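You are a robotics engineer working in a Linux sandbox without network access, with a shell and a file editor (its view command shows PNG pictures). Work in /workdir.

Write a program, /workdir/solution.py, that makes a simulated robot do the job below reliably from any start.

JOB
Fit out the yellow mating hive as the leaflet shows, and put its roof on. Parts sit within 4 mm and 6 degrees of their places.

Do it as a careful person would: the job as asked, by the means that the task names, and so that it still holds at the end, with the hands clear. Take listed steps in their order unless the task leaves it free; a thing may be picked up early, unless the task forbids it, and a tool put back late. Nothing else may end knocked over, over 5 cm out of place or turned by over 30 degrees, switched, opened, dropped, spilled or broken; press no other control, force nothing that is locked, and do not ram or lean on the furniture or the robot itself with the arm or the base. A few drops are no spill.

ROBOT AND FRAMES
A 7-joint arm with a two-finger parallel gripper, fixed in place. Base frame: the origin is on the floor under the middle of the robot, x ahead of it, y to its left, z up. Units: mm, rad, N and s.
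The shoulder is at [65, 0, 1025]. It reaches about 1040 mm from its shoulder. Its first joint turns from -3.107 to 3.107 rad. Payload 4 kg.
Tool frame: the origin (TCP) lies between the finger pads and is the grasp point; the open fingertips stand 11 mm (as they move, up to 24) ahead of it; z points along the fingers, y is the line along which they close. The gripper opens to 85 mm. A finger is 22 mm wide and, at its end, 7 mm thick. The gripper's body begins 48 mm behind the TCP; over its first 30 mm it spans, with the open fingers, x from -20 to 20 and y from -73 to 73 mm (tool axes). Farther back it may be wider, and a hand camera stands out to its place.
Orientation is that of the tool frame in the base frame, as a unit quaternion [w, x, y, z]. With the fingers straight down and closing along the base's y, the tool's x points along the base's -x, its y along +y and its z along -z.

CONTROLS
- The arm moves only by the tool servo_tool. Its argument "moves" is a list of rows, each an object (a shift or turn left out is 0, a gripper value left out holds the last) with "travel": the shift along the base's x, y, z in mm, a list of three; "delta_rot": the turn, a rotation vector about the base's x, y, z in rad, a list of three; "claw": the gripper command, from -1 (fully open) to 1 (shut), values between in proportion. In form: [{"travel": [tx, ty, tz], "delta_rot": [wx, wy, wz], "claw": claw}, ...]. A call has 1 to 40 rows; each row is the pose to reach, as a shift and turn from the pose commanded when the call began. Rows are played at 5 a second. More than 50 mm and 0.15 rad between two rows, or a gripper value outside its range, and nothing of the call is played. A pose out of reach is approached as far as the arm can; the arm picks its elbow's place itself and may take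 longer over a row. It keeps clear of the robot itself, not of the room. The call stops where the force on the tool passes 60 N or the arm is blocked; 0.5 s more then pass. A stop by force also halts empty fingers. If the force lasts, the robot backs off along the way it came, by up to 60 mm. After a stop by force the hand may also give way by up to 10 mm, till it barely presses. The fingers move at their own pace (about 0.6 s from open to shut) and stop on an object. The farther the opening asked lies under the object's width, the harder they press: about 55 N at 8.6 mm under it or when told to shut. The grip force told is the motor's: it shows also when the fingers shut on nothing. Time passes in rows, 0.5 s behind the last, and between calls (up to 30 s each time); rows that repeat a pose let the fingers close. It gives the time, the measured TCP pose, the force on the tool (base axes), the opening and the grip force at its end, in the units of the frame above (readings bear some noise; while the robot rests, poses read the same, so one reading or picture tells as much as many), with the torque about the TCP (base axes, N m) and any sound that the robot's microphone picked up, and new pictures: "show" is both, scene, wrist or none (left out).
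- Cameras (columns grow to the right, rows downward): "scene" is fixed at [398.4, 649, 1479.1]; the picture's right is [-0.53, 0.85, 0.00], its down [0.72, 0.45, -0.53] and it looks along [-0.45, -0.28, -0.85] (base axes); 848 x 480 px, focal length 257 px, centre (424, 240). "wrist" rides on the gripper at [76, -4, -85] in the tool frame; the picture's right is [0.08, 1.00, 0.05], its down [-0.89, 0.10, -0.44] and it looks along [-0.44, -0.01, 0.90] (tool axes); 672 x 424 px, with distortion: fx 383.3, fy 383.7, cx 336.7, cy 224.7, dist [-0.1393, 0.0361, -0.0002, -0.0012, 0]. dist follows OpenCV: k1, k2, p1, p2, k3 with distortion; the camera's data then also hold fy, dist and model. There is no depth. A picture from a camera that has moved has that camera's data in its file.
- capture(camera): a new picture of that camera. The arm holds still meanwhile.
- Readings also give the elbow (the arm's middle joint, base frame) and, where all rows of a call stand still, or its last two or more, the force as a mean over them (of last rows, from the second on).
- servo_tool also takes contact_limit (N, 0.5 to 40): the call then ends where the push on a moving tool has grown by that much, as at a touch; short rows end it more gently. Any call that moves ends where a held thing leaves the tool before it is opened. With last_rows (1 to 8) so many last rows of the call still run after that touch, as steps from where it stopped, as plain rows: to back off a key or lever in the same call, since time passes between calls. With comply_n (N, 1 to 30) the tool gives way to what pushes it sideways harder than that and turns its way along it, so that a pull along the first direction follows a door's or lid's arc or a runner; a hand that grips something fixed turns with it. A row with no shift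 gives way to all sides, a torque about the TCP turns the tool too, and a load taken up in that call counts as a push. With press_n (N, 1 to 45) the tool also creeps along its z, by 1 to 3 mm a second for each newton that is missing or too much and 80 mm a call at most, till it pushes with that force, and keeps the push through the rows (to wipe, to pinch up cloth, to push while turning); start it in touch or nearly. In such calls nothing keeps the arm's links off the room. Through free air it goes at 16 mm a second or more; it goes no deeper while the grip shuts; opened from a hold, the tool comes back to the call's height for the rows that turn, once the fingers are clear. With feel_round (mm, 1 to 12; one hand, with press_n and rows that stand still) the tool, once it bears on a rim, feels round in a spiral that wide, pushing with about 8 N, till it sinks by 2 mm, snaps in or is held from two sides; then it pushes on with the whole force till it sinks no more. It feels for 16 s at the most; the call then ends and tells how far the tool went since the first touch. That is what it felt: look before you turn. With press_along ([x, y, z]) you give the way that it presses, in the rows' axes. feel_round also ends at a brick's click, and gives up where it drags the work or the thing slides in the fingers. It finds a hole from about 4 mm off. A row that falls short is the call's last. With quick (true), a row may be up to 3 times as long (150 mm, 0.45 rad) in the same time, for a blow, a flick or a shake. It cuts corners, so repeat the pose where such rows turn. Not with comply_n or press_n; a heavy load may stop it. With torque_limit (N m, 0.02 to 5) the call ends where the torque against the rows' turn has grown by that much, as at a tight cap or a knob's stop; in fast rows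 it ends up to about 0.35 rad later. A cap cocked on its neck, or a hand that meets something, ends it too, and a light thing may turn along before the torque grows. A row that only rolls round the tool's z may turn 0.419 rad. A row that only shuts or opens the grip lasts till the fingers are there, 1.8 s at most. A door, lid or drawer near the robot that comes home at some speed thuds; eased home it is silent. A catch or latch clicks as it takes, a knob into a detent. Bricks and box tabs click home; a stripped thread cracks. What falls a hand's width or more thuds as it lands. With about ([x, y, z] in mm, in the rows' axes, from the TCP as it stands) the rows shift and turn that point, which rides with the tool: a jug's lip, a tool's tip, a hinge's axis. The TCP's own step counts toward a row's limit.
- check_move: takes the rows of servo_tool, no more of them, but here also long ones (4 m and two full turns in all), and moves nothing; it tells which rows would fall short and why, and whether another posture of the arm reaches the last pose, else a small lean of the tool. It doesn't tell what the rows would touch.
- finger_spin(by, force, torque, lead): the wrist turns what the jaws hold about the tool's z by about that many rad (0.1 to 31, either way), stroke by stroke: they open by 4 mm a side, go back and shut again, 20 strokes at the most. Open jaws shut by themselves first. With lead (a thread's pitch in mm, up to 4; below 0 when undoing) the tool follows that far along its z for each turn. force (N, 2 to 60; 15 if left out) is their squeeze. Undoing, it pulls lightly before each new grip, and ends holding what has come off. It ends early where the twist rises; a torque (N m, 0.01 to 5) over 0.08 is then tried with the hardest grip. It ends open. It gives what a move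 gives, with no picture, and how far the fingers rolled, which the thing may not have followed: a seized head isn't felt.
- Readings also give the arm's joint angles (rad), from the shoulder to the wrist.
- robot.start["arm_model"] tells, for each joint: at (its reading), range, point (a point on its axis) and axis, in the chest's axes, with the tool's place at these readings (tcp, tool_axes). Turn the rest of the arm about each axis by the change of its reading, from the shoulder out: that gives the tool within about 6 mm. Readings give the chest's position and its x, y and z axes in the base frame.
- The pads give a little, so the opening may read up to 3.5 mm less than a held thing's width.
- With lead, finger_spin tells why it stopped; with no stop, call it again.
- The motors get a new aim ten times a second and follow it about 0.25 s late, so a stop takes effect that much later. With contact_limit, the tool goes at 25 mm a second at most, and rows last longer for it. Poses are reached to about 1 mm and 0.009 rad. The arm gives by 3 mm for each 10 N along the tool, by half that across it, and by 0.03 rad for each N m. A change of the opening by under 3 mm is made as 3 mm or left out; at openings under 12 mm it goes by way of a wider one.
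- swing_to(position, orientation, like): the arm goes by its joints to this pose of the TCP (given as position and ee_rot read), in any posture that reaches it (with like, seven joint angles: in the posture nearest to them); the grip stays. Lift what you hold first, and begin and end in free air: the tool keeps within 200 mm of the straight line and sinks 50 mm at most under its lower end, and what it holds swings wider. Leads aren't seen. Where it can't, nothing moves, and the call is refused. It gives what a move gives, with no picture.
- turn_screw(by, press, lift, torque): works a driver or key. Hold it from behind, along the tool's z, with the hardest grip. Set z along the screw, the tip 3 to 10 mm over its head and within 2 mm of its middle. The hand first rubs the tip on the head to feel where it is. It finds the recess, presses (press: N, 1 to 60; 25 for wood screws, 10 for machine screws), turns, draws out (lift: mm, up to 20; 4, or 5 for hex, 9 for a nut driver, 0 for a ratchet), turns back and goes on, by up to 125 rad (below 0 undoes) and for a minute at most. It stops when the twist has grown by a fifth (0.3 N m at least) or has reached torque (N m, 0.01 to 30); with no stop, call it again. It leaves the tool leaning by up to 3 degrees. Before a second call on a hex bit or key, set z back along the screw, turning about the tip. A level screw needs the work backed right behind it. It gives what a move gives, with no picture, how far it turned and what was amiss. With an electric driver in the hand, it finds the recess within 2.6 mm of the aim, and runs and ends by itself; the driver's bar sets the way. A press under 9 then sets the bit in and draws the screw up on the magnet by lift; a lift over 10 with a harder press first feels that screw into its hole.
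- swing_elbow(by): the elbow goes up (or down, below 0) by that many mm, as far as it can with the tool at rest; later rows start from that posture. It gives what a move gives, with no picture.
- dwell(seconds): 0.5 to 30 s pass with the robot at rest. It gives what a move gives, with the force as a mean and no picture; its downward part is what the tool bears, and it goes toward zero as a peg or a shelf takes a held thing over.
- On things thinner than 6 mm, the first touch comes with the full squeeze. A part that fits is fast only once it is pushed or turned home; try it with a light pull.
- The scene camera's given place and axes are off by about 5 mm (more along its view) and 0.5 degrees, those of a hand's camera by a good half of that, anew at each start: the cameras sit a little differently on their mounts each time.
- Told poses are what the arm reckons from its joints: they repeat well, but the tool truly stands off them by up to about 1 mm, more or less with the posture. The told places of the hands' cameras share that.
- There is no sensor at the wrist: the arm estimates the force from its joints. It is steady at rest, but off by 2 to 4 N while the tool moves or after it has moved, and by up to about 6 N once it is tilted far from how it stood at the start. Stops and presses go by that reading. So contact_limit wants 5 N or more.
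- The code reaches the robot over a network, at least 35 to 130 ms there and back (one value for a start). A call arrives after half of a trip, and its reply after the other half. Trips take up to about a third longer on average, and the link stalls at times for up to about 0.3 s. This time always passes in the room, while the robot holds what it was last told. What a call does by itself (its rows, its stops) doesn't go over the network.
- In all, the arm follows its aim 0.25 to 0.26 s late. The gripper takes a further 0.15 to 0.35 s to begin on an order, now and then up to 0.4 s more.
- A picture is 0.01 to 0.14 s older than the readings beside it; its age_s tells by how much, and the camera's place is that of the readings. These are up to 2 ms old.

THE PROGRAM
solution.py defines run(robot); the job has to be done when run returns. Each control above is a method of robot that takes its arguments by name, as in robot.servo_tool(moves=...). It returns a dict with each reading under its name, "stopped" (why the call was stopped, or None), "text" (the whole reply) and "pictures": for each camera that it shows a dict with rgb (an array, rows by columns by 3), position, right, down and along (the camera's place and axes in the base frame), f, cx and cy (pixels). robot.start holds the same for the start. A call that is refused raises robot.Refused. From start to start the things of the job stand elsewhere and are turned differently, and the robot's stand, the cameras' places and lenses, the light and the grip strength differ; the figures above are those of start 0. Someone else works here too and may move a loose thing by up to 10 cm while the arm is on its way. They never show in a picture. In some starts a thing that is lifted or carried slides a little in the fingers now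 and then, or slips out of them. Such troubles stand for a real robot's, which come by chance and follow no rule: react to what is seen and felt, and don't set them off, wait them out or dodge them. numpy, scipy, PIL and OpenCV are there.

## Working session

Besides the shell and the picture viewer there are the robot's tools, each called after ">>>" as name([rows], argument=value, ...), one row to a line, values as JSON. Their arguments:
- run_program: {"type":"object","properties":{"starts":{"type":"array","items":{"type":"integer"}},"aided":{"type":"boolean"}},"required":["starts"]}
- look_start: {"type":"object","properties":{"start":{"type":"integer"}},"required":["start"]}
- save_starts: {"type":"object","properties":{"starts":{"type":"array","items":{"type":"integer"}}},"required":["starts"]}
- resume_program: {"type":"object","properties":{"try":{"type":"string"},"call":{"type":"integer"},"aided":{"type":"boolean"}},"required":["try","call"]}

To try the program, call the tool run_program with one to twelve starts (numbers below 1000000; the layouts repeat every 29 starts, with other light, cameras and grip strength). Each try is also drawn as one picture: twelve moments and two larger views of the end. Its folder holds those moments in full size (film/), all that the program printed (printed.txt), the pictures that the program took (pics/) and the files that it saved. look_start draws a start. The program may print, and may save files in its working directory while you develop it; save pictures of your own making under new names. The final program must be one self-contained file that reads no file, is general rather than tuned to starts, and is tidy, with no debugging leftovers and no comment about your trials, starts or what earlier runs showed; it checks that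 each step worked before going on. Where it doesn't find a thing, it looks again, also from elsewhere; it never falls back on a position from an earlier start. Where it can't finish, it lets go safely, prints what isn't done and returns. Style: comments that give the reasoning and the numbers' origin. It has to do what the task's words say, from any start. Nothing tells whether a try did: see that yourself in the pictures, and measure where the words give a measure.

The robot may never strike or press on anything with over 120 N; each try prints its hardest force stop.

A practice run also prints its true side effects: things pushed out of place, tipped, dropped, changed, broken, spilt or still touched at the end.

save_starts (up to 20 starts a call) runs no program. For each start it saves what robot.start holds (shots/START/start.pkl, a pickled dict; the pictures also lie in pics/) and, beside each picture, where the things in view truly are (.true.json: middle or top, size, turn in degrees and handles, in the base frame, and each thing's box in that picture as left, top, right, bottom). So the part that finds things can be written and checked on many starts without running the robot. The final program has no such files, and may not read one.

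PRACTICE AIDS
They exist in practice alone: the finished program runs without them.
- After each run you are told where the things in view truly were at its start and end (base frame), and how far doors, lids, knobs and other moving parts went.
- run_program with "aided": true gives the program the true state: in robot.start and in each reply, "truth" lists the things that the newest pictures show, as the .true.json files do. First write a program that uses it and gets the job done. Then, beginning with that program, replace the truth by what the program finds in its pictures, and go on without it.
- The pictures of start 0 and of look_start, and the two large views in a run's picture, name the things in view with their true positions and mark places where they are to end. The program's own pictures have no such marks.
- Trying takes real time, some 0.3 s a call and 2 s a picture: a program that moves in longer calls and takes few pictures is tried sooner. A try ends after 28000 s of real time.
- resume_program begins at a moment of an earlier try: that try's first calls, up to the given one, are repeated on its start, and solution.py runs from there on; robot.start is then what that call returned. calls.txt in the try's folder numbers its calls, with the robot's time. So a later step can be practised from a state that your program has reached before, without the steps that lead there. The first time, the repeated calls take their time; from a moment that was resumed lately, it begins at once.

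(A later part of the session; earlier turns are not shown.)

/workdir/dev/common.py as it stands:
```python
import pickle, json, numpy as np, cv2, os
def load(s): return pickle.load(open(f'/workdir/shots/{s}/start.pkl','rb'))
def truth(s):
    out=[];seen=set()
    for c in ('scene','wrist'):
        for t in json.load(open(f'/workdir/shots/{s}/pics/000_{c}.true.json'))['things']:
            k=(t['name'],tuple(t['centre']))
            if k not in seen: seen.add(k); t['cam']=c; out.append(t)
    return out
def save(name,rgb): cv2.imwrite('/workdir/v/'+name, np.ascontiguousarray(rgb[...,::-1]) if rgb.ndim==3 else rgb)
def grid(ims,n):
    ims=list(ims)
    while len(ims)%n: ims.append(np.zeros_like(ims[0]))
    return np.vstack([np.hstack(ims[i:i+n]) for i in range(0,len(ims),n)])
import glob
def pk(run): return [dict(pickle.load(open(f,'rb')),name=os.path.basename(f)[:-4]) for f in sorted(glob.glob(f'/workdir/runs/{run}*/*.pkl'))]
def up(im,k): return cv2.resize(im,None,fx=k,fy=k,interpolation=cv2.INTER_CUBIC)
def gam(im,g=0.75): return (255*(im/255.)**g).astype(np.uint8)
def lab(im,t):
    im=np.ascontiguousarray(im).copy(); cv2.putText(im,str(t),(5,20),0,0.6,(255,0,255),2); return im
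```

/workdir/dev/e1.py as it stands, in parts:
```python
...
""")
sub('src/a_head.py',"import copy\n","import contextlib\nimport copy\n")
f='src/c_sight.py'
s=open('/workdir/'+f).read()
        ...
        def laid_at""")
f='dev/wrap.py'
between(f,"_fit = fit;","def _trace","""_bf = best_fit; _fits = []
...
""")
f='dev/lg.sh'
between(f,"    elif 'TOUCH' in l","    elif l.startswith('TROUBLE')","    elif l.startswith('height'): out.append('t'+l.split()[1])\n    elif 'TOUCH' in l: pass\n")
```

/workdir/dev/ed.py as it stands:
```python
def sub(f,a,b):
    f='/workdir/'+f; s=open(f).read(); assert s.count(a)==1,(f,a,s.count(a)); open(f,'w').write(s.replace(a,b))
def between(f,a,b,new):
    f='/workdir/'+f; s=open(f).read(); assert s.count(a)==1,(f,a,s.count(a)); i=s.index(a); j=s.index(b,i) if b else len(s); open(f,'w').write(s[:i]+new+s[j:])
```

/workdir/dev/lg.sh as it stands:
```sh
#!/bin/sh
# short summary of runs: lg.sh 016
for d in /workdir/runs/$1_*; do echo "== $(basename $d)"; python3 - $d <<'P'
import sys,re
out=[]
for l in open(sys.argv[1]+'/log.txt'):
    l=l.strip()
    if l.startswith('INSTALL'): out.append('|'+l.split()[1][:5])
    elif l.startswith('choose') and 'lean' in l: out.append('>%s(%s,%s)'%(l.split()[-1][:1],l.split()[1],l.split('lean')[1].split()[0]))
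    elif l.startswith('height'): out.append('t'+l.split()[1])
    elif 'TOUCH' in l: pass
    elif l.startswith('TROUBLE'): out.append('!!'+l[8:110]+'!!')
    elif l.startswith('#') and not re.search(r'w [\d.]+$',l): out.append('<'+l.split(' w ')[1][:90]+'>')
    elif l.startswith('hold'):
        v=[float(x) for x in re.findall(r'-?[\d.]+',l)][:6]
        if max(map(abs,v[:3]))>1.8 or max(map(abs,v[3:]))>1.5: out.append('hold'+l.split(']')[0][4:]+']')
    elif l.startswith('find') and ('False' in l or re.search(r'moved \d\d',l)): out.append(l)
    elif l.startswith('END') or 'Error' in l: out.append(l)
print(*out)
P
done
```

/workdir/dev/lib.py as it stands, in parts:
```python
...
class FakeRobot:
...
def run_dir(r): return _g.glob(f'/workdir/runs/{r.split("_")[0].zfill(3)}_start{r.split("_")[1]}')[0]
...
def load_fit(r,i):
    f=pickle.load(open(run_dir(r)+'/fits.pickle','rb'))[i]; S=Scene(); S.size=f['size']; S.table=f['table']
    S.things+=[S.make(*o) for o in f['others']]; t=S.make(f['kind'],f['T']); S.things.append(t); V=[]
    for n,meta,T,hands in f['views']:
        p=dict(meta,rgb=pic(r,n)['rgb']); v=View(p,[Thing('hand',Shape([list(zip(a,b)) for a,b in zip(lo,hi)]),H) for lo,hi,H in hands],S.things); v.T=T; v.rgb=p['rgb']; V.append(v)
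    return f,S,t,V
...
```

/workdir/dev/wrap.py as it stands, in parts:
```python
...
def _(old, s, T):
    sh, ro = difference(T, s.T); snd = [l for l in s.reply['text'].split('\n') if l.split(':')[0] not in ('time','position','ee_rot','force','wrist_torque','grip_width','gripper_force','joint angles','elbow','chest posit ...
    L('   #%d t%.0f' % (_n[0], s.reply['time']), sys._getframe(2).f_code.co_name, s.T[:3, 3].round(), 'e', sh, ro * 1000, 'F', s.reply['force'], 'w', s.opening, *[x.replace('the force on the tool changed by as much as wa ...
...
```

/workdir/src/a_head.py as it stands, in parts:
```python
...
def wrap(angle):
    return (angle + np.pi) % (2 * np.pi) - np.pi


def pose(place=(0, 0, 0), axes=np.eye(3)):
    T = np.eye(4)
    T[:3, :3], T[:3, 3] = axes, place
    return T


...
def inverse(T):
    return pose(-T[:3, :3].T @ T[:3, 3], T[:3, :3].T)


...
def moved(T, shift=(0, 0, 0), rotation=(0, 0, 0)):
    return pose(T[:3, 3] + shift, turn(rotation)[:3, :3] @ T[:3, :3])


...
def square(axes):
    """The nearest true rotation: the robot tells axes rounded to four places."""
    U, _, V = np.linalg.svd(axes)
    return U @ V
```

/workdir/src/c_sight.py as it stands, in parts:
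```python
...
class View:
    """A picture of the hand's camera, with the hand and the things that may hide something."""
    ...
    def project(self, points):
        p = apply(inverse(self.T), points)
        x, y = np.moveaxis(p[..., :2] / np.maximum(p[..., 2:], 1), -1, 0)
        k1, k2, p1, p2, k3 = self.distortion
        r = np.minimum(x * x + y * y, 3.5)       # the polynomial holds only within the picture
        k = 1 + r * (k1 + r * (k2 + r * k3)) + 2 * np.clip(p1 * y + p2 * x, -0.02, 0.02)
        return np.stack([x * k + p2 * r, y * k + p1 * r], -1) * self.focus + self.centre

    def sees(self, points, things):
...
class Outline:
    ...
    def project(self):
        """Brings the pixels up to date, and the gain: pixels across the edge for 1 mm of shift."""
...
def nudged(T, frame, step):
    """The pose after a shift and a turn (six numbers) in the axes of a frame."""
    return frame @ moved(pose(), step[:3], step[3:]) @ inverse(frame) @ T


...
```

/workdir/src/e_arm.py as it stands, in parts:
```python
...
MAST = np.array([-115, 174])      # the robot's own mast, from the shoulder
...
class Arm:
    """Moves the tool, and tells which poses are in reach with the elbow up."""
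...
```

```bash
cd /workdir; python - <<'E'
import sys; sys.path.insert(0,'dev')
from ed import *
sub('dev/lg.sh',"out.append('!!'+l[8:110]+'!!')","out.append('!!'+(last if 'not show' in l else l[8:60])+'!!')")
sub('dev/lg.sh',"    l=l.strip()\n","    l=l.strip()\n    if l.startswith('fit'): last=re.sub(r' \\[[^]]*\\]| tilt.*','',l)\n")
sub('dev/lg.sh',"out.append(l)\n    elif l.startswith('END')","out.append(re.sub(r' \\[[^]]*\\]','',l))\n    elif l.startswith('END')")
E
dev/lg.sh 017; grep -h seen runs/017_start[06]/log.txt; grep find runs/017_start7/log.txt
```

```text
== 017_start0
<85.3 stops so far: 1 stopped: the arm was blocked (arm near the robot's body)> <85.3 stops so far: 2 stopped in row 1: the arm was blocked (arm near the robot's body)> !!stopped in row 1: the arm was blocked (arm near the !! <85.3 stops so far: 2> <85.3 stops so far: 2> <85.3 stops so far: 2> <85.3 stops so far: 2> <85.3 stops so far: 2> <85.3 stops so far: 2> <85.3 stops so far: 2> <85.3 stops so far: 2> <85.3 stops so far: 2> <85.3 stops so far: 2> <85.3 stops so far: 2> <85.3 stops so far: 2> <85.3 stops so far: 2> <85.3 stops so far: 2> |exclu <85.3 stops so far: 2> <85.3 stops so far: 2> <85.3 stops so far: 2> <85.3 stops so far: 2> <85.3 stops so far: 2> <85.3 stops so far: 2> >h(81+78,28) <27.3 stops so far: 2> <27.3 stops so far: 2> <27.3 stops so far: 2> <27.3 stops so far: 2> <27.3 stops so far: 2> <27.3 stops so far: 2> <27.3 stops so far: 2> <2.9 stops so far: 2> <2.9 stops so far: 2> <2.9 stops so far: 2> <2.9 stops so far: 2> <2.9 stops so far: 2> <2.9 stops so far: 2> <2.9 stops so far: 2> <2.9 stops so far: 2> t0.1 <13.9 stops so far: 2> <13.9 stops so far: 2> <13.9 stops so far: 2> <85.3 stops so far: 2> <85.3 stops so far: 2> <85.3 stops so far: 2> |feede <85.3 stops so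 far: 2> <85.3 stops so far: 2> <85.3 stops so far: 2> <85.3 stops so far: 2> >h(127+120,0) <35.7 stops so far: 2> <35.7 stops so far: 2> <35.7 stops so far: 2> <35.7 stops so far: 2> <35.7 stops so far: 2> <35.7 stops so far: 2> <11.6 stops so far: 2> <11.6 stops so far: 2> <11.6 stops so far: 2> <11.6 stops so far: 2> <11.6 stops so far: 2> <11.6 stops so far: 2> <11.6 stops so far: 2> <11.6 stops so far: 2> t0.1 <22.9 stops so far: 2> <22.9 stops so far: 2> <22.9 stops so far: 2> <85.3 stops so far: 2> <85.3 stops so far: 2> <85.3 stops so far: 2> |frame <85.3 stops so far: 2> <85.3 stops so far: 2> >h(127+93,0) <38.0 stops so far: 2> <38.0 stops so far: 2> <38.0 stops so far: 2> <38.0 stops so far: 2> <21.2 stops so far: 2> <21.2 stops so far: 2> <21.2 stops so far: 2> <21.2 stops so far: 2> <21.2 stops so far: 2> <21.2 stops so far: 2> <21.2 stops so far: 2> t5.3 <24.9 stops so far: 2> <24.9 stops so far: 2> <85.3 stops so far: 2> <85.3 stops so far: 2> <85.3 stops so far: 2> |frame <85.3 stops so far: 2> <85.3 stops so far: 2> >h(127+108,0) <37.7 stops so far: 2> <37.7 stops so far: 2> <37.7 stops so far: 2> <37.7 stops so far: 2> <21.2 stops so far: 2> <21.2 stops so far: 2> <21.2 stops so far: 2> <21.2 stops so far: 2> <21.2 stops so far: 2> <21.2 stops so far: 2> <21.2 stops so far: 2> t-0.6 <24.9 stops so far: 2> <24.9 stops so far: 2> <85.3 stops so far: 2> <85.3 stops so far: 2> <85.3 stops so far: 2> |frame <85.3 stops so far: 2> <85.3 stops so far: 2> >h(127+117,0) <45.2 stops so far: 2> <45.2 stops so far: 2> <45.2 stops so far: 2> <45.2 stops so far: 2> <21.2 stops so far: 2> <21.2 stops so far: 2> <21.2 stops so far: 2> <21.2 stops so far: 2> <21.2 stops so far: 2> <21.2 stops so far: 2> <21.2 stops so far: 2> t-0.5 <24.9 stops so far: 2> <24.9 stops so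 far: 2> <85.3 stops so far: 2> <85.3 stops so far: 2> <85.3 stops so far: 2> |slide <85.3 stops so far: 2> <85.3 stops so far: 2> <85.3 stops so far: 2> <85.3 stops so far: 2> <85.3 stops so far: 2> <85.3 stops so far: 2> >N(127+127,75) <67.3 stops so far: 2> <67.3 stops so far: 2> <67.3 stops so far: 2> <67.3 stops so far: 2> <67.3 stops so far: 2> <42.3 stops so far: 2> <42.3 stops so far: 2> <42.3 stops so far: 2> <42.3 stops so far: 2> <42.3 stops so far: 2> <42.3 stops so far: 2> <42.3 stops so far: 2> t-0.1 <53.1 stops so far: 2> <53.1 stops so far: 2> <53.1 stops so far: 2> <85.3 stops so far: 2> <85.3 stops so far: 2> <85.3 stops so far: 2> <85.3 stops so far: 2> >b(105+108,15) <67.3 stops so far: 2> <67.3 stops so far: 2> <67.3 stops so far: 2> <67.3 stops so far: 2> <67.3 stops so far: 2> <67.3 stops so far: 2> <67.3 stops so far: 2> <42.3 stops so far: 2> <42.3 stops so far: 2> <42.3 stops so far: 2> <42.3 stops so far: 2> <42.3 stops so far: 2> <42.3 stops so far: 2> <42.3 stops so far: 2> <42.3 stops so far: 2> <42.3 stops so far: 2> t0.4 <46.1 stops so far: 2> <46.1 stops so far: 2> <46.1 stops so far: 2> <85.3 stops so far: 2> <85.3 stops so far: 2> <85.3 stops so far: 2> <85.3 stops so far: 2> <85.3 stops so far: 2> >h(64+80,10) <39.7 stops so far: 2> <39.7 stops so far: 2> <39.7 stops so far: 2> <39.7 stops so far: 2> <39.7 stops so far: 2> <39.7 stops so far: 2> <15.7 stops so far: 2> <15.7 stops so far: 2> <15.7 stops so far: 2> <15.7 stops so far: 2> <15.7 stops so far: 2> <15.7 stops so far: 2> <15.7 stops so far: 2> !!fit53 hive r.look 0.16(196) ERR -0.3,-0.1,0.6/-13.4!! <15.7 stops so far: 2> <15.7 stops so far: 2> <15.7 stops so far: 2> <15.7 stops so far: 2> <15.7 stops so far: 2> <15.7 stops so far: 2> <15.7 stops so far: 2> <15.7 stops so far: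 2> <15.7 stops so far: 2> <15.7 stops so far: 2> <15.7 stops so far: 2> <15.7 stops so far: 2> <15.7 stops so far: 2> <15.7 stops so far: 2> t-2.0 <19.1 stops so far: 2> <19.1 stops so far: 2> <19.1 stops so far: 2> <84.7 stops so far: 2> <84.7 stops so far: 2> <84.7 stops so far: 2> <84.7 stops so far: 2> |crown <84.7 stops so far: 2> <84.7 stops so far: 2> >h(127+127,0) <41.5 stops so far: 2> <41.5 stops so far: 2> <41.5 stops so far: 2> <41.5 stops so far: 2> <41.5 stops so far: 2> <41.5 stops so far: 2> <17.1 stops so far: 2> <17.1 stops so far: 2> <17.1 stops so far: 2> <17.1 stops so far: 2> <17.1 stops so far: 2> <17.1 stops so far: 2> <17.1 stops so far: 2> <17.1 stops so far: 2> <17.1 stops so far: 2> <17.1 stops so far: 2> <17.1 stops so far: 2> <17.1 stops so far: 2> t-0.3 <28.4 stops so far: 2> <28.4 stops so far: 2> <84.7 stops so far: 2> <84.7 stops so far: 2> <84.7 stops so far: 2> |roof <84.7 stops so far: 2> <84.7 stops so far: 2> >h(127+127,0) <46.1 stops so far: 2> <46.1 stops so far: 2> <46.1 stops so far: 2> <46.1 stops so far: 2> <46.1 stops so far: 2> <46.1 stops so far: 2> <21.2 stops so far: 2> <21.2 stops so far: 2> <21.2 stops so far: 2> <21.2 stops so far: 2> <21.2 stops so far: 2> <21.2 stops so far: 2> <21.2 stops so far: 2> <21.2 stops so far: 2> !!fit69 hive r.put 0.25(205) 0.81(176) ERR 0.6,0.0,0.8/0.3!! <21.2 stops so far: 2> <21.2 stops so far: 2> <21.2 stops so far: 2> <21.2 stops so far: 2> <21.2 stops so far: 2> <21.2 stops so far: 3 stopped in row 4: the arm was blocked (arm near the robot's body)> !!stopped in row 4: the arm was blocked (arm near the !! <21.2 stops so far: 3> <21.2 stops so far: 3> <21.2 stops so far: 3> <21.2 stops so far: 3> <21.2 stops so far: 4 stopped in row 1: the arm was blocked (arm near the robot's body)>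 !!stopped in row 1: the arm was blocked (arm near the !! <21.2 stops so far: 4> <21.2 stops so far: 4> <21.2 stops so far: 4> <21.2 stops so far: 4> <21.2 stops so far: 4> <21.2 stops so far: 4> <21.2 stops so far: 4> <21.2 stops so far: 4> <21.2 stops so far: 4> find hive False 0.20 moved 0 find stand False 0.11 moved 0 find block False 0.05 moved 0 <21.2 stops so far: 4> <21.2 stops so far: 4> <21.2 stops so far: 4> <21.2 stops so far: 4> <21.2 stops so far: 4> <21.2 stops so far: 4> <21.2 stops so far: 4> t1.9 <32.5 stops so far: 4> <32.5 stops so far: 4> <84.7 stops so far: 4> !!the hive was not found!! <84.7 stops so far: 4> <84.7 stops so far: 4> <84.7 stops so far: 4> <84.7 stops so far: 4> <84.7 stops so far: 4> <84.7 stops so far: 4> <84.7 stops so far: 4> <84.7 stops so far: 4> <84.7 stops so far: 4> <84.7 stops so far: 4> find roof True 0.44 moved 356 find hive False 0.16 moved 0 !!the hive was not found!! !!the roof could not be brought to its place!! END real 717 cpu 91 calls 388
== 017_start1
|exclu >h(127+127,0) t0.8 |feede >h(86+99,21) t0.6 |frame >h(127+94,0) t6.2 |frame >h(127+107,0) t-0.1 |frame >h(127+109,0) t0.0 >h(87+101,7) hold [-2.8 -0.0 -0.7 | 0.0 -0.1 -0.0] t96.3 hold [-7.9 0.0 -1.1 | -0.0 -0.5 0.0] !!fit46 hive r.look 0.00(0) ERR -22.9,-20.6,-0.6/-77.0!! find hive False 0.32 moved 0 hold [15.7 -0.1 -2.6 | 0.0 -5.2 -0.1] !!fit48 hive r.look 0.00(0) ERR -40.0,-36.7,-0.2/-77.3!! find hive False 0.32 moved 0 t17.2 t17.2 t17.4 t17.3 t15.9 t15.5 t15.6 t15.0 t15.2 t15.1 t14.9 t14.8 t14.7 t13.8 !!the frame stops 14 mm above its place!! t13.8 t13.3 t13.0 t13.1 t12.6 t12.2 t12.1 t12.2 t11.8 t11.4 t-4.7 !!the hive was not found!! !!the frame could not be brought to its place!! END real 522 cpu 61 calls 286
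== 017_start2
|exclu >h(89+103,21) t11.8 !!fit7 excluder r.inspect 0.70(63) 0.13(53) ERR 0.9,-0.1,-1.8/0.5!! |feede >h(127+123,0) t0.8 |frame >h(127+92,0) t6.6 |frame >h(127+105,0) !!fit27 frame r.take 0.44(207) 0.49(210) 0.21(99) ERR -1.3,-0.2,-0.3/0.1!! >h(127+105,0) t0.2 |frame >h(127+106,0) t0.7 >h(91+110,0) !!fit44 frame r.take 0.11(175) 0.17(166) 0.16(125) ERR -3.6,-0.6,-0.2/2.1!! !!fit46 frame r.inspect 0.23(181) 0.22(171) ERR -1.7,-2.6,0.4/1.8!! !!fit48 frame r.inspect 0.21(183) 0.19(171) ERR -1.7,-2.6,0.9/1.6!! !!fit50 frame r.inspect 0.23(183) 0.24(171) ERR -1.7,-2.6,0.2/1.9!! !!fit52 frame r.inspect 0.27(181) 0.14(168) ERR -1.8,-3.1,-0.2/2.1!! !!the frame could not be brought to its place!! END real 557 cpu 128 calls 265
== 017_start3
|exclu >h(127+127,0) t0.4 |feede >h(114+114,7) t0.1 |frame >h(127+94,0) t5.8 |frame >h(127+111,0) t0.3 |frame >h(127+101,0) t-0.1 |slide >b(125+97,55) t25.2 t24.9 t24.9 t24.8 t25.0 hold [4.5 -0.5 -5.0 | 0.0 0.0 -0.0] t18.5 hold [-0.4 -0.0 -0.1 | -0.0 3.4 0.0] t-3.3 >h(125+125,10) hold [2.2 -0.3 0.6 | 0.2 1.3 0.0] t32.5 !!fit65 hive r.look 0.17(299) ERR 2.6,-10.9,2.4/-32.4!! find hive False 0.34 moved 0 hold [1.4 0.3 -7.8 | -0.2 3.2 -0.0] !!fit67 hive r.look 0.16(282) ERR 4.2,-10.9,2.6/-32.3!! find hive False 0.28 moved 0 t22.2 t22.4 t22.4 t22.3 t22.2 t22.3 t22.2 t22.3 t22.1 t22.1 t21.9 t21.9 t22.4 t22.2 !!the slide stops 22 mm above its place!! t-5.2 !!the hive was not found!! find hive False 0.27 moved 0 find slide True 0.69 moved 43 !!the hive was not found!! !!the slide could not be brought to its place!! END real 594 cpu 71 calls 341
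== 017_start4
|exclu >h(103+111,14) !!fit1 excluder r.take 0.62(80) 0.21(82) 0.59(55) ERR 0.6,0.3,-1.7/0.4!! >h(100+111,14) t-1.9 |feede >h(127+119,0) hold [0.9 -0.2 -12.4 | 0.1 0.1 -0.0] t0.1 |frame >h(127+92,0) t4.7 |frame >h(127+106,0) t-0.6 |frame >h(127+105,0) t-0.3 |slide >b(114+112,35) <0.0 heard: thud stopped: the held thing left the tool> !!the part has slipped out of the fingers!! find slide True 0.47 moved 222 >h(69+103,60) !!fit49 hive r.look 0.11(586) ERR -0.9,1.5,0.9/-9.9!! find stand False 0.13 moved 0 hold [-2.1 -0.3 -3.2 | 0.1 0.7 -0.0] t-0.2 |crown >h(127+93,0) !!fit57 crown board r.take 0.74(239) 0.79(239) 0.06(226) ERR 71.4,-63.9,0.2/0.0!! find crown board True 0.80 moved 96 find hive False 0.62 moved 0 find stand False 0.12 moved 0 !!the hive was not found!! find hive False 0.63 moved 0 find stand False 0.12 moved 0 !!the hive was not found!! find hive False 0.62 moved 0 find stand False 0.12 moved 0 !!the hive was not found!! find hive False 0.59 moved 0 find stand False 0.11 moved 0 !!the hive was not found!! find hive False 0.64 moved 0 find stand False 0.12 moved 0 !!the hive was not found!! !!the crown board could not be brought to its place!! END real 691 cpu 127 calls 344
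== 017_start5
|exclu >h(111+104,14) !!fit1 excluder r.take 0.73(83) 0.39(86) 0.23(51) ERR -1.5,-1.1,-1.0/-0.4!! >h(111+104,14) t-0.3 |feede >h(111+98,14) t0.9 |frame >h(127+94,0) t5.1 |frame >h(127+108,0) t0.7 |frame >h(119+93,7) t-0.2 |slide >N(37+101,85) !!the fingers shut to 26.6 mm on the slide!! find slide True 0.43 moved 11 !!no grip on the slide is in reach!! !!fit45 slide r.inspect 0.15(84) 0.49(82) ERR -0.8,-0.0,-2.6/-0.6!! find slide False 0.39 moved 0 !!the slide was not found!! !!no grip on the slide is in reach!! !!fit47 slide r.inspect 0.15(84) 0.48(83) ERR -0.8,0.2,-1.9/-0.6!! !!the slide could not be brought to its place!! END real 661 cpu 171 calls 290
== 017_start6
|exclu >h(78+94,28) t-0.6 |feede >h(111+91,14) t0.2 |frame >h(127+93,0) t4.1 |frame >h(127+110,0) t-0.9 |frame >h(119+109,7) t-0.1 |slide >N(84+106,85) !!the fingers shut to 27.0 mm on the slide!! >N(72+106,75) t-0.0 >b(120+121,35) hold [2.1 0.3 -2.1 | -0.0 0.1 0.1] hold [-1.8 -0.3 2.3 | 0.0 0.0 -0.1] t-0.5 >h(78+56,15) !!fit55 hive r.look 0.16(526) ERR -0.8,-0.4,0.5/-2.6!! t1.4 |crown >h(125+119,0) t0.2 |roof >h(127+114,0) t1.6 END real 748 cpu 133 calls 369
== 017_start7
find slide False 0.00 !!the slide was not found!! find slide False 0.00 !!the slide was not found!! END real 119 cpu 42 calls 22
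  seen excluder [22.7 0.1 10.4 | -5.6 -0.0 -179.9] /k [ 23.4   0.1  10.7]
  seen feeder [65.0 -0.4 10.2 | -0.2 -0.2 0.2] /k [67.1 -0.4 10.5]
  seen frame [-77.6 0.2 20.8 | -0.6 -0.0 -179.8] /k [-80.1   0.2  21.5]
  seen frame [-39.1 -0.1 20.6 | 0.0 -0.0 -179.8] /k [-40.4  -0.1  21.2]
  seen frame [-2.3 -0.2 20.7 | 1.9 0.0 179.9] /k [-2.3 -0.2 21.3]
  seen slide [-38.4 -68.0 7.5 | 2.3 0.0 1.2] /k [-39.6 -70.1   7.7]
  seen crown board [-0.1 0.3 106.5 | -0.0 0.2 0.2] /k [ -0.1   0.3 109.9]
  seen excluder [26.8 0.4 10.2 | 0.1 0.0 0.1] /k [ 27.7   0.4  10.5]
  seen feeder [65.3 -1.1 9.8 | -0.4 -0.7 -179.8] /k [67.5 -1.2 10.1]
  seen frame [-77.7 0.6 20.6 | 0.1 0.3 -0.0] /k [-80.3   0.6  21.3]
  seen frame [-38.5 -0.4 20.8 | 0.1 -0.2 -0.2] /k [-39.8  -0.4  21.5]
  seen frame [-3.1 -0.4 20.7 | 3.3 0.1 179.9] /k [-3.3 -0.4 21.3]
  seen slide [-38.2 -69.9 9.0 | 0.6 -0.4 0.3] /k [-39.5 -72.2   9.3]
  seen crown board [0.9 -0.5 106.2 | -0.0 0.0 -0.1] /k [  0.9  -0.5 109.8]
  seen roof [1.6 0.4 98.5 | 0.0 0.3 -0.1] /k [   1.7    0.5  101.8]
  find crown board True 0.82 [ 497.1   30.7  758.3]
  find hive True 0.72 [ 518.4  285.6  804.1]
  find frame True 0.70 [ 343.8  448.7  811.8] 0.71 [ 319.6  495.3  811.8] 0.64 [ 295.6  542.   811.8]
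  find stand True 0.74 [ 319.4  494.9  799.7]
  find feeder True 0.69 [ 636.9 -164.1  793.7]
  find excluder True 0.34 [ 253.7  625.7  801.5]
  find block True 0.78 [ 221.2  603.2  762.8]
  find slide False 0.00 [ 0.  -8.1 40.1]
  find crown board True 0.83 [ 497.5   30.5  757.9]
  find hive True 0.73 [ 518.4  285.6  803.7]
  find frame True 0.70 [ 343.8  448.3  811.7] 0.73 [ 319.4  495.   811.6] 0.64 [ 295.2  541.3  811.7]
  find stand True 0.72 [ 319.4  494.5  799.4]
  find feeder True 0.68 [ 637.  -164.4  793.4]
  find excluder True 0.33 [ 253.5  625.1  801.4]
  find block True 0.78 [ 221.1  602.6  762.6]
  find slide False 0.00 [ 0.  -8.1 40.1]
```

View /workdir/runs/017_start6/film.png

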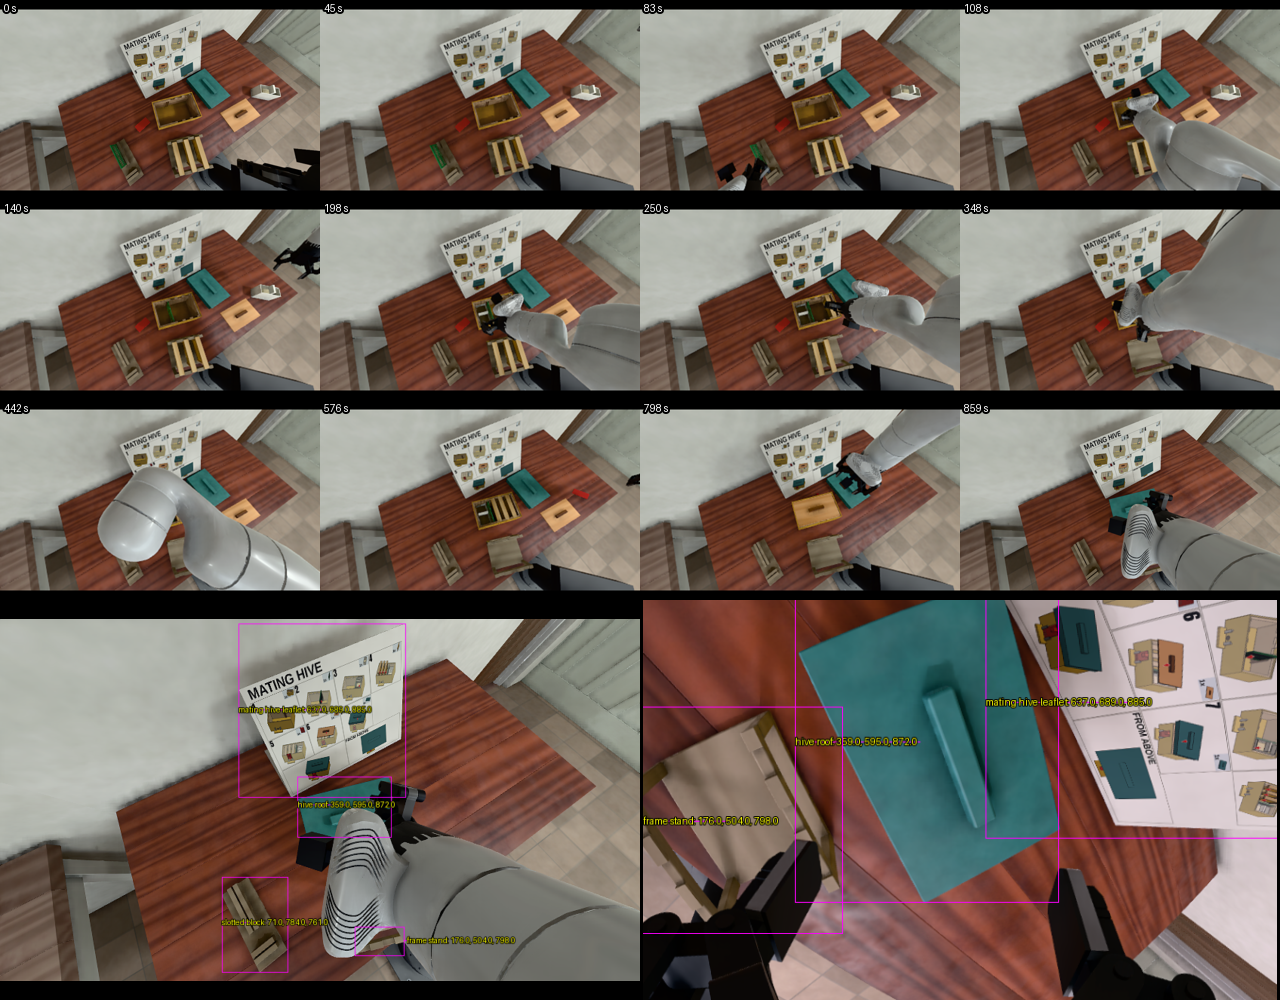

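```bash
cd /workdir/dev; python - <<'E'
from lib import *
F=pickle.load(open(run_dir('17_3')+'/fits.pickle','rb'))
print(['%.0e'%abs(f['T'][:3,:3]@f['T'][:3,:3].T-np.eye(3)).max() for f in F if f['kind']=='hive'])
from ed import *
sub('dev/wrap.py',"'truth','mean force',","'truth','mean force','stops so far',")
sub('src/c_sight.py',"""    return frame @ moved(pose(), step[:3], step[3:]) @ inverse(frame) @ T
""","""    T = frame @ moved(pose(), step[:3], step[3:]) @ inverse(frame) @ T
    return pose(T[:3, 3], square(T[:3, :3]))      # rounding errors would multiply from fit to fit
""")
sub('src/a_head.py','"""The nearest true rotation: the robot tells axes rounded to four places."""','"""The nearest true rotation."""')
E
cd ..; sed -i 's/ stops so far: [0-9]*//' runs/017_start0/log.txt; head -8 runs/017_start0/log.txt | cut -c1-150; grep -B3 -A2 "stopped in row [14]: the arm was blocked" runs/017_start0/log.txt | grep '#' | tail -9 | cut -c1-150; grep -B6 "shut to 27" runs/017_start6/log.txt | cut -c1-150;  grep -A12 "choose 72+106" runs/017_start6/log.txt | cut -c1-150; grep "choose 84+106" runs/017_start6/log.txt;  grep -A11 "choose 37+101" runs/017_start5/log.txt | cut -c1-150
```

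```text
['2e-15', '1e-14', '1e-13', '9e-13', '7e-12', '6e-11', '4e-10', '4e-09', '3e-08', '2e-07', '2e-06', '1e-05', '1e-04', '9e-04', '7e-03', '6e-02', '4e-01', '1e+00', '1e+00']
   #1 t1 swing [ -21.  391. 1068.] e [-39.4 -50.3 -34.6] [-205.1  -75.8  634.3] F [0.4, -0.5, -1.9] w 85.3 stopped: the arm was blocked (arm near the 
   #2 t2 line [ -21.  391. 1068.] e [ -9.5 -15.5  -6.4] [-49.   -8.4 159.7] F [1.0, -0.8, -0.6] w 85.3 stopped in row 1: the arm was blocked (arm near
TROUBLE stopped in row 1: the arm was blocked (arm near the robot's body); the commanded pose is now the measured one
   #3 t4 line [  -2.  422. 1085.] e [ 0.5  0.2  0.3] [-0.9  3.3  3.9] F [0.1, -1.1, -1.2] w 85.3
   #4 t5 line [   18.   448.  1106.] e [ 0.  -0.1  0. ] [-4.7  5.3 -2.2] F [-0.4, -1.3, -1.9] w 85.3
   #5 t7 line [   41.   472.  1132.] e [ 0.6 -0.3  0.3] [-1.1  2.9 -1.2] F [-0.1, -0.4, -0.3] w 85.3
   #6 t9 line [   66.   491.  1162.] e [ 0.1 -0.4 -0.2] [-2.5  7.   3.9] F [0.4, -1.3, -1.3] w 85.3
   #8 t11 swing [  244.   376.  1160.] e [ 0.1  0.  -0.1] [-0.  -0.8 -0.4] F [0.5, -1.5, 0.5] w 85.3
   #337 t757 line [  110.   460.  1117.] e [-0.3  0.4 -0.1] [ 0.9 -1.6  3.4] F [0.6, -2.7, -2.6] w 21.2
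   #338 t758 line [   89.   477.  1139.] e [-0.2  0.1 -0.1] [ 5.   1.9 -1.3] F [-0.2, -1.2, -2.4] w 21.2
   #339 t760 line [   71.   489.  1158.] e [ 4.6 -2.4 -4.5] [-12.1  28.6 -54.6] F [-1.1, -1.6, -1.3] w 21.2 stopped in row 4: the arm was blocked (arm
   #340 t761 grip [   70.   489.  1158.] e [-0.1 -0.1  0.2] [ 0.  0.  0.] F [-1.2, -1.5, -1.2] w 21.2
   #341 t762 line [   71.   492.  1159.] e [ 0.1 -0.4  0.2] [-0.7 -1.1 -2.4] F [-0.4, -1.2, -3.0] w 21.2
   #342 t763 line [   69.   492.  1160.] e [ 0.1  0.3  0.4] [ 0.6  0.  -0.4] F [-0.4, -1.9, -2.7] w 21.2
   #343 t764 line [   67.   492.  1161.] e [-0.5 -0.3  0.1] [ 0.7 -1.7  5.3] F [0.2, -1.7, -4.3] w 21.2
   #344 t764 line [   68.   492.  1161.] e [ 1.7  0.2 -0.6] [-2.8  5.1 -9.9] F [-0.1, -2.3, -4.3] w 21.2 stopped in row 1: the arm was blocked (arm ne
   #345 t765 grip [   68.   492.  1161.] e [ 0.   0.  -0.3] [ 0.  0.  0.] F [-0.2, -2.6, -4.5] w 21.2
   #183 t435 grip [ 237.  761.  781.] e [-0.2 -0.3  0.7] [ 0.4 -0.2 -0.9] F [-1.3, 0.2, -0.2] w 27.0
WITHDRAW cpu 71
   #184 t436 grip [ 237.  762.  780.] e [-0.1 -0.  -0.7] [ 0.4 -0.2 -0.9] F [-1.3, 0.6, 0.4] w 58.5
   #185 t438 line [ 239.  751.  824.] e [ 0.1  0.6  0.2] [ 2.3 -0.8 -1. ] F [-0.7, 0.3, -1.1] w 58.5
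   #186 t442 line [ 239.  750.  908.] e [ 0.1  0.1  0.4] [ 2.3 -0.8 -1. ] F [-0.1, 0.1, -1.7] w 58.5
   #187 t443 grip [ 239.  750.  907.] e [ 0.1 -0.   0.1] [ 0.4 -0.2 -0.9] F [0.0, 0.3, -1.3] w 85.1
TROUBLE the fingers shut to 27.0 mm on the slide
  choose 72+106 [  4.3  13.7  71.5] lean 75 w 43 False None
TAKE slide cpu 115
   #207 t519 grip [ 200.  618.  965.] e [-0.1 -0.  -1. ] [-2.5 -4.6 -5.2] F [-0.6, 0.6, -0.1] w 66.5
   #208 t522 swing [ 220.  700.  943.] e [ 0.1 -0.2  0. ] [ 1.9 -2.2  0.4] F [-0.3, 0.4, -0.2] w 66.5
   #209 t525 swing [ 228.  737.  904.] e [-0.5  0.4 -0.5] [ 2.1  1.5  1.1] F [0.2, 0.0, 0.3] w 66.5
   #210 t529 line [ 231.  746.  825.] e [ 0.2 -0.6 -0.1] [ 2.1  1.5  1.1] F [-0.6, 0.5, 0.8] w 66.5
  fit43 slide r.take [203, 206, 211] 0.74(81) 0.64(72) 0.70(98) [-0.1 0.1 -0.0 | -0.2 0.0 -0.0] ERR 0.4,-0.6,0.9/0.1 tilt 76
   #212 t530 line [ 233.  748.  812.] e [ 0.5 -0.   0. ] [-0.  -1.8  0.4] F [-0.1, 0.8, 0.2] w 66.5
   #213 t533 line [ 236.  754.  780.] e [ 0.1 -0.1 -0.4] [-0.  -1.8  0.4] F [-0.9, 0.3, 0.4] w 66.5
   #214 t535 grip [ 236.  754.  782.] e [ 0.1 -0.1  0.9] [ 1.3 -4.4  2.2] F [-1.0, -0.1, 2.3] w 42.2
   #215 t537 line [ 235.  753.  806.] e [-0.2 -0.2  0.3] [ 1.3 -4.4  2.2] F [0.1, 0.9, -1.7] w 42.2
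PUT cpu 115
   #216 t542 line [ 232.  734.  912.] e [ 0.3 -0.4 -0.6] [-0.  -1.8  0.4] F [-0.6, 0.4, -0.7] w 42.2
  choose 84+106 [  4.5  14.1  69. ] lean 85 w 43 False None
  choose 37+101 [  0.5  14.4  70.4] lean 85 w 43 False None
TAKE slide cpu 95
   #196 t474 grip [ 284.  531.  921.] e [-0.5  0.3 -1. ] [-2.5 -0.9  4.6] F [-0.6, -1.1, -0.3] w 47.4
   #197 t476 swing [ 260.  607.  893.] e [ 0.4  0.6 -0.3] [-3.1  0.5  3.4] F [0.2, -2.1, 0.1] w 47.4
   #198 t481 line [ 259.  606.  813.] e [-0.3  0.2  0.7] [-1.1  0.6  3.3] F [0.5, -0.2, 0.9] w 47.4
  fit43 slide r.take [192, 195, 199] 0.62(77) 0.46(71) 0.60(79) [0.2 0.3 -0.3 | -0.6 0.4 0.5] ERR -0.6,-1.1,-1.7/-0.2 tilt 76
   #200 t482 line [ 258.  607.  800.] e [ 0.3 -0.   0.5] [ 0.5  0.4  1.4] F [0.8, -0.3, 1.3] w 47.4
   #201 t485 line [ 253.  609.  770.] e [-0.4  0.6  1. ] [ 0.6  0.3  3.4] F [0.0, -2.1, 1.0] w 47.4
   #202 t487 grip [ 253.  610.  772.] e [-0.   1.2  3.1] [ 0.7 -1.6  3.4] F [0.6, -1.0, 3.4] w 26.6
WITHDRAW cpu 96
   #203 t488 grip [ 253.  608.  768.] e [-0.1  0.1 -0.1] [ 0.7 -1.6  3.4] F [-0.1, -2.1, 1.0] w 47.7
   #204 t490 line [ 260.  606.  813.] e [-0.1  0.4  0.3] [ 0.7 -1.6  3.4] F [0.3, -0.7, -1.8] w 47.7
```

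```bash
cd /workdir/dev; cat > t19.py <<'E'
from lib import *
ims=[]
for s in range(40):
    st=load(s); p=st['pictures']['scene']; v=View(p,[],[]); a=Arm(FakeRobot(st))
    P=np.array([[*(a.shoulder[:2]+MAST),z] for z in np.arange(760,1500,50)]); ok=v.sees(P,[])
    if s<20: print(s,np.round(p['position']),end=' ')
    if ok.sum()>6:
        im=gam(p['rgb']).copy(); px=v.project(P[ok]).astype(int)
        for q in px: cv2.circle(im,tuple(q.tolist()),1,(255,0,0),-1)
        c=int(np.clip(px[:,0].mean(),130,718)); ims.append(lab(im[:330,c-130:c+130],s))
save('a.png',grid(ims[:10],5)); print(len(ims))
E
python t19.py
```

```text
0 [ 398.  649. 1479.] 1 [  51.  499. 1475.] 2 [ 399.  499. 1476.] 3 [ 401.  649. 1307.] 4 [  52.  649. 1474.] 5 [ 220.  649. 1473.] 6 [ 221.  650. 1323.] 7 [  52.  499. 1474.] 8 [  52.  649. 1480.] 9 [ 400. -498. 1484.] 10 [ 400.  649. 1471.] 11 [ 220. -497. 1474.] 12 [ 399.  648. 1322.] 13 [ 399.  650. 1314.] 14 [ 400.  649. 1468.] 15 [ 400.  649. 1464.] 16 [ 400.  648. 1320.] 17 [ 220.  649. 1320.] 18 [ 400.  500. 1475.] 19 [  50. -498. 1474.] 28
```

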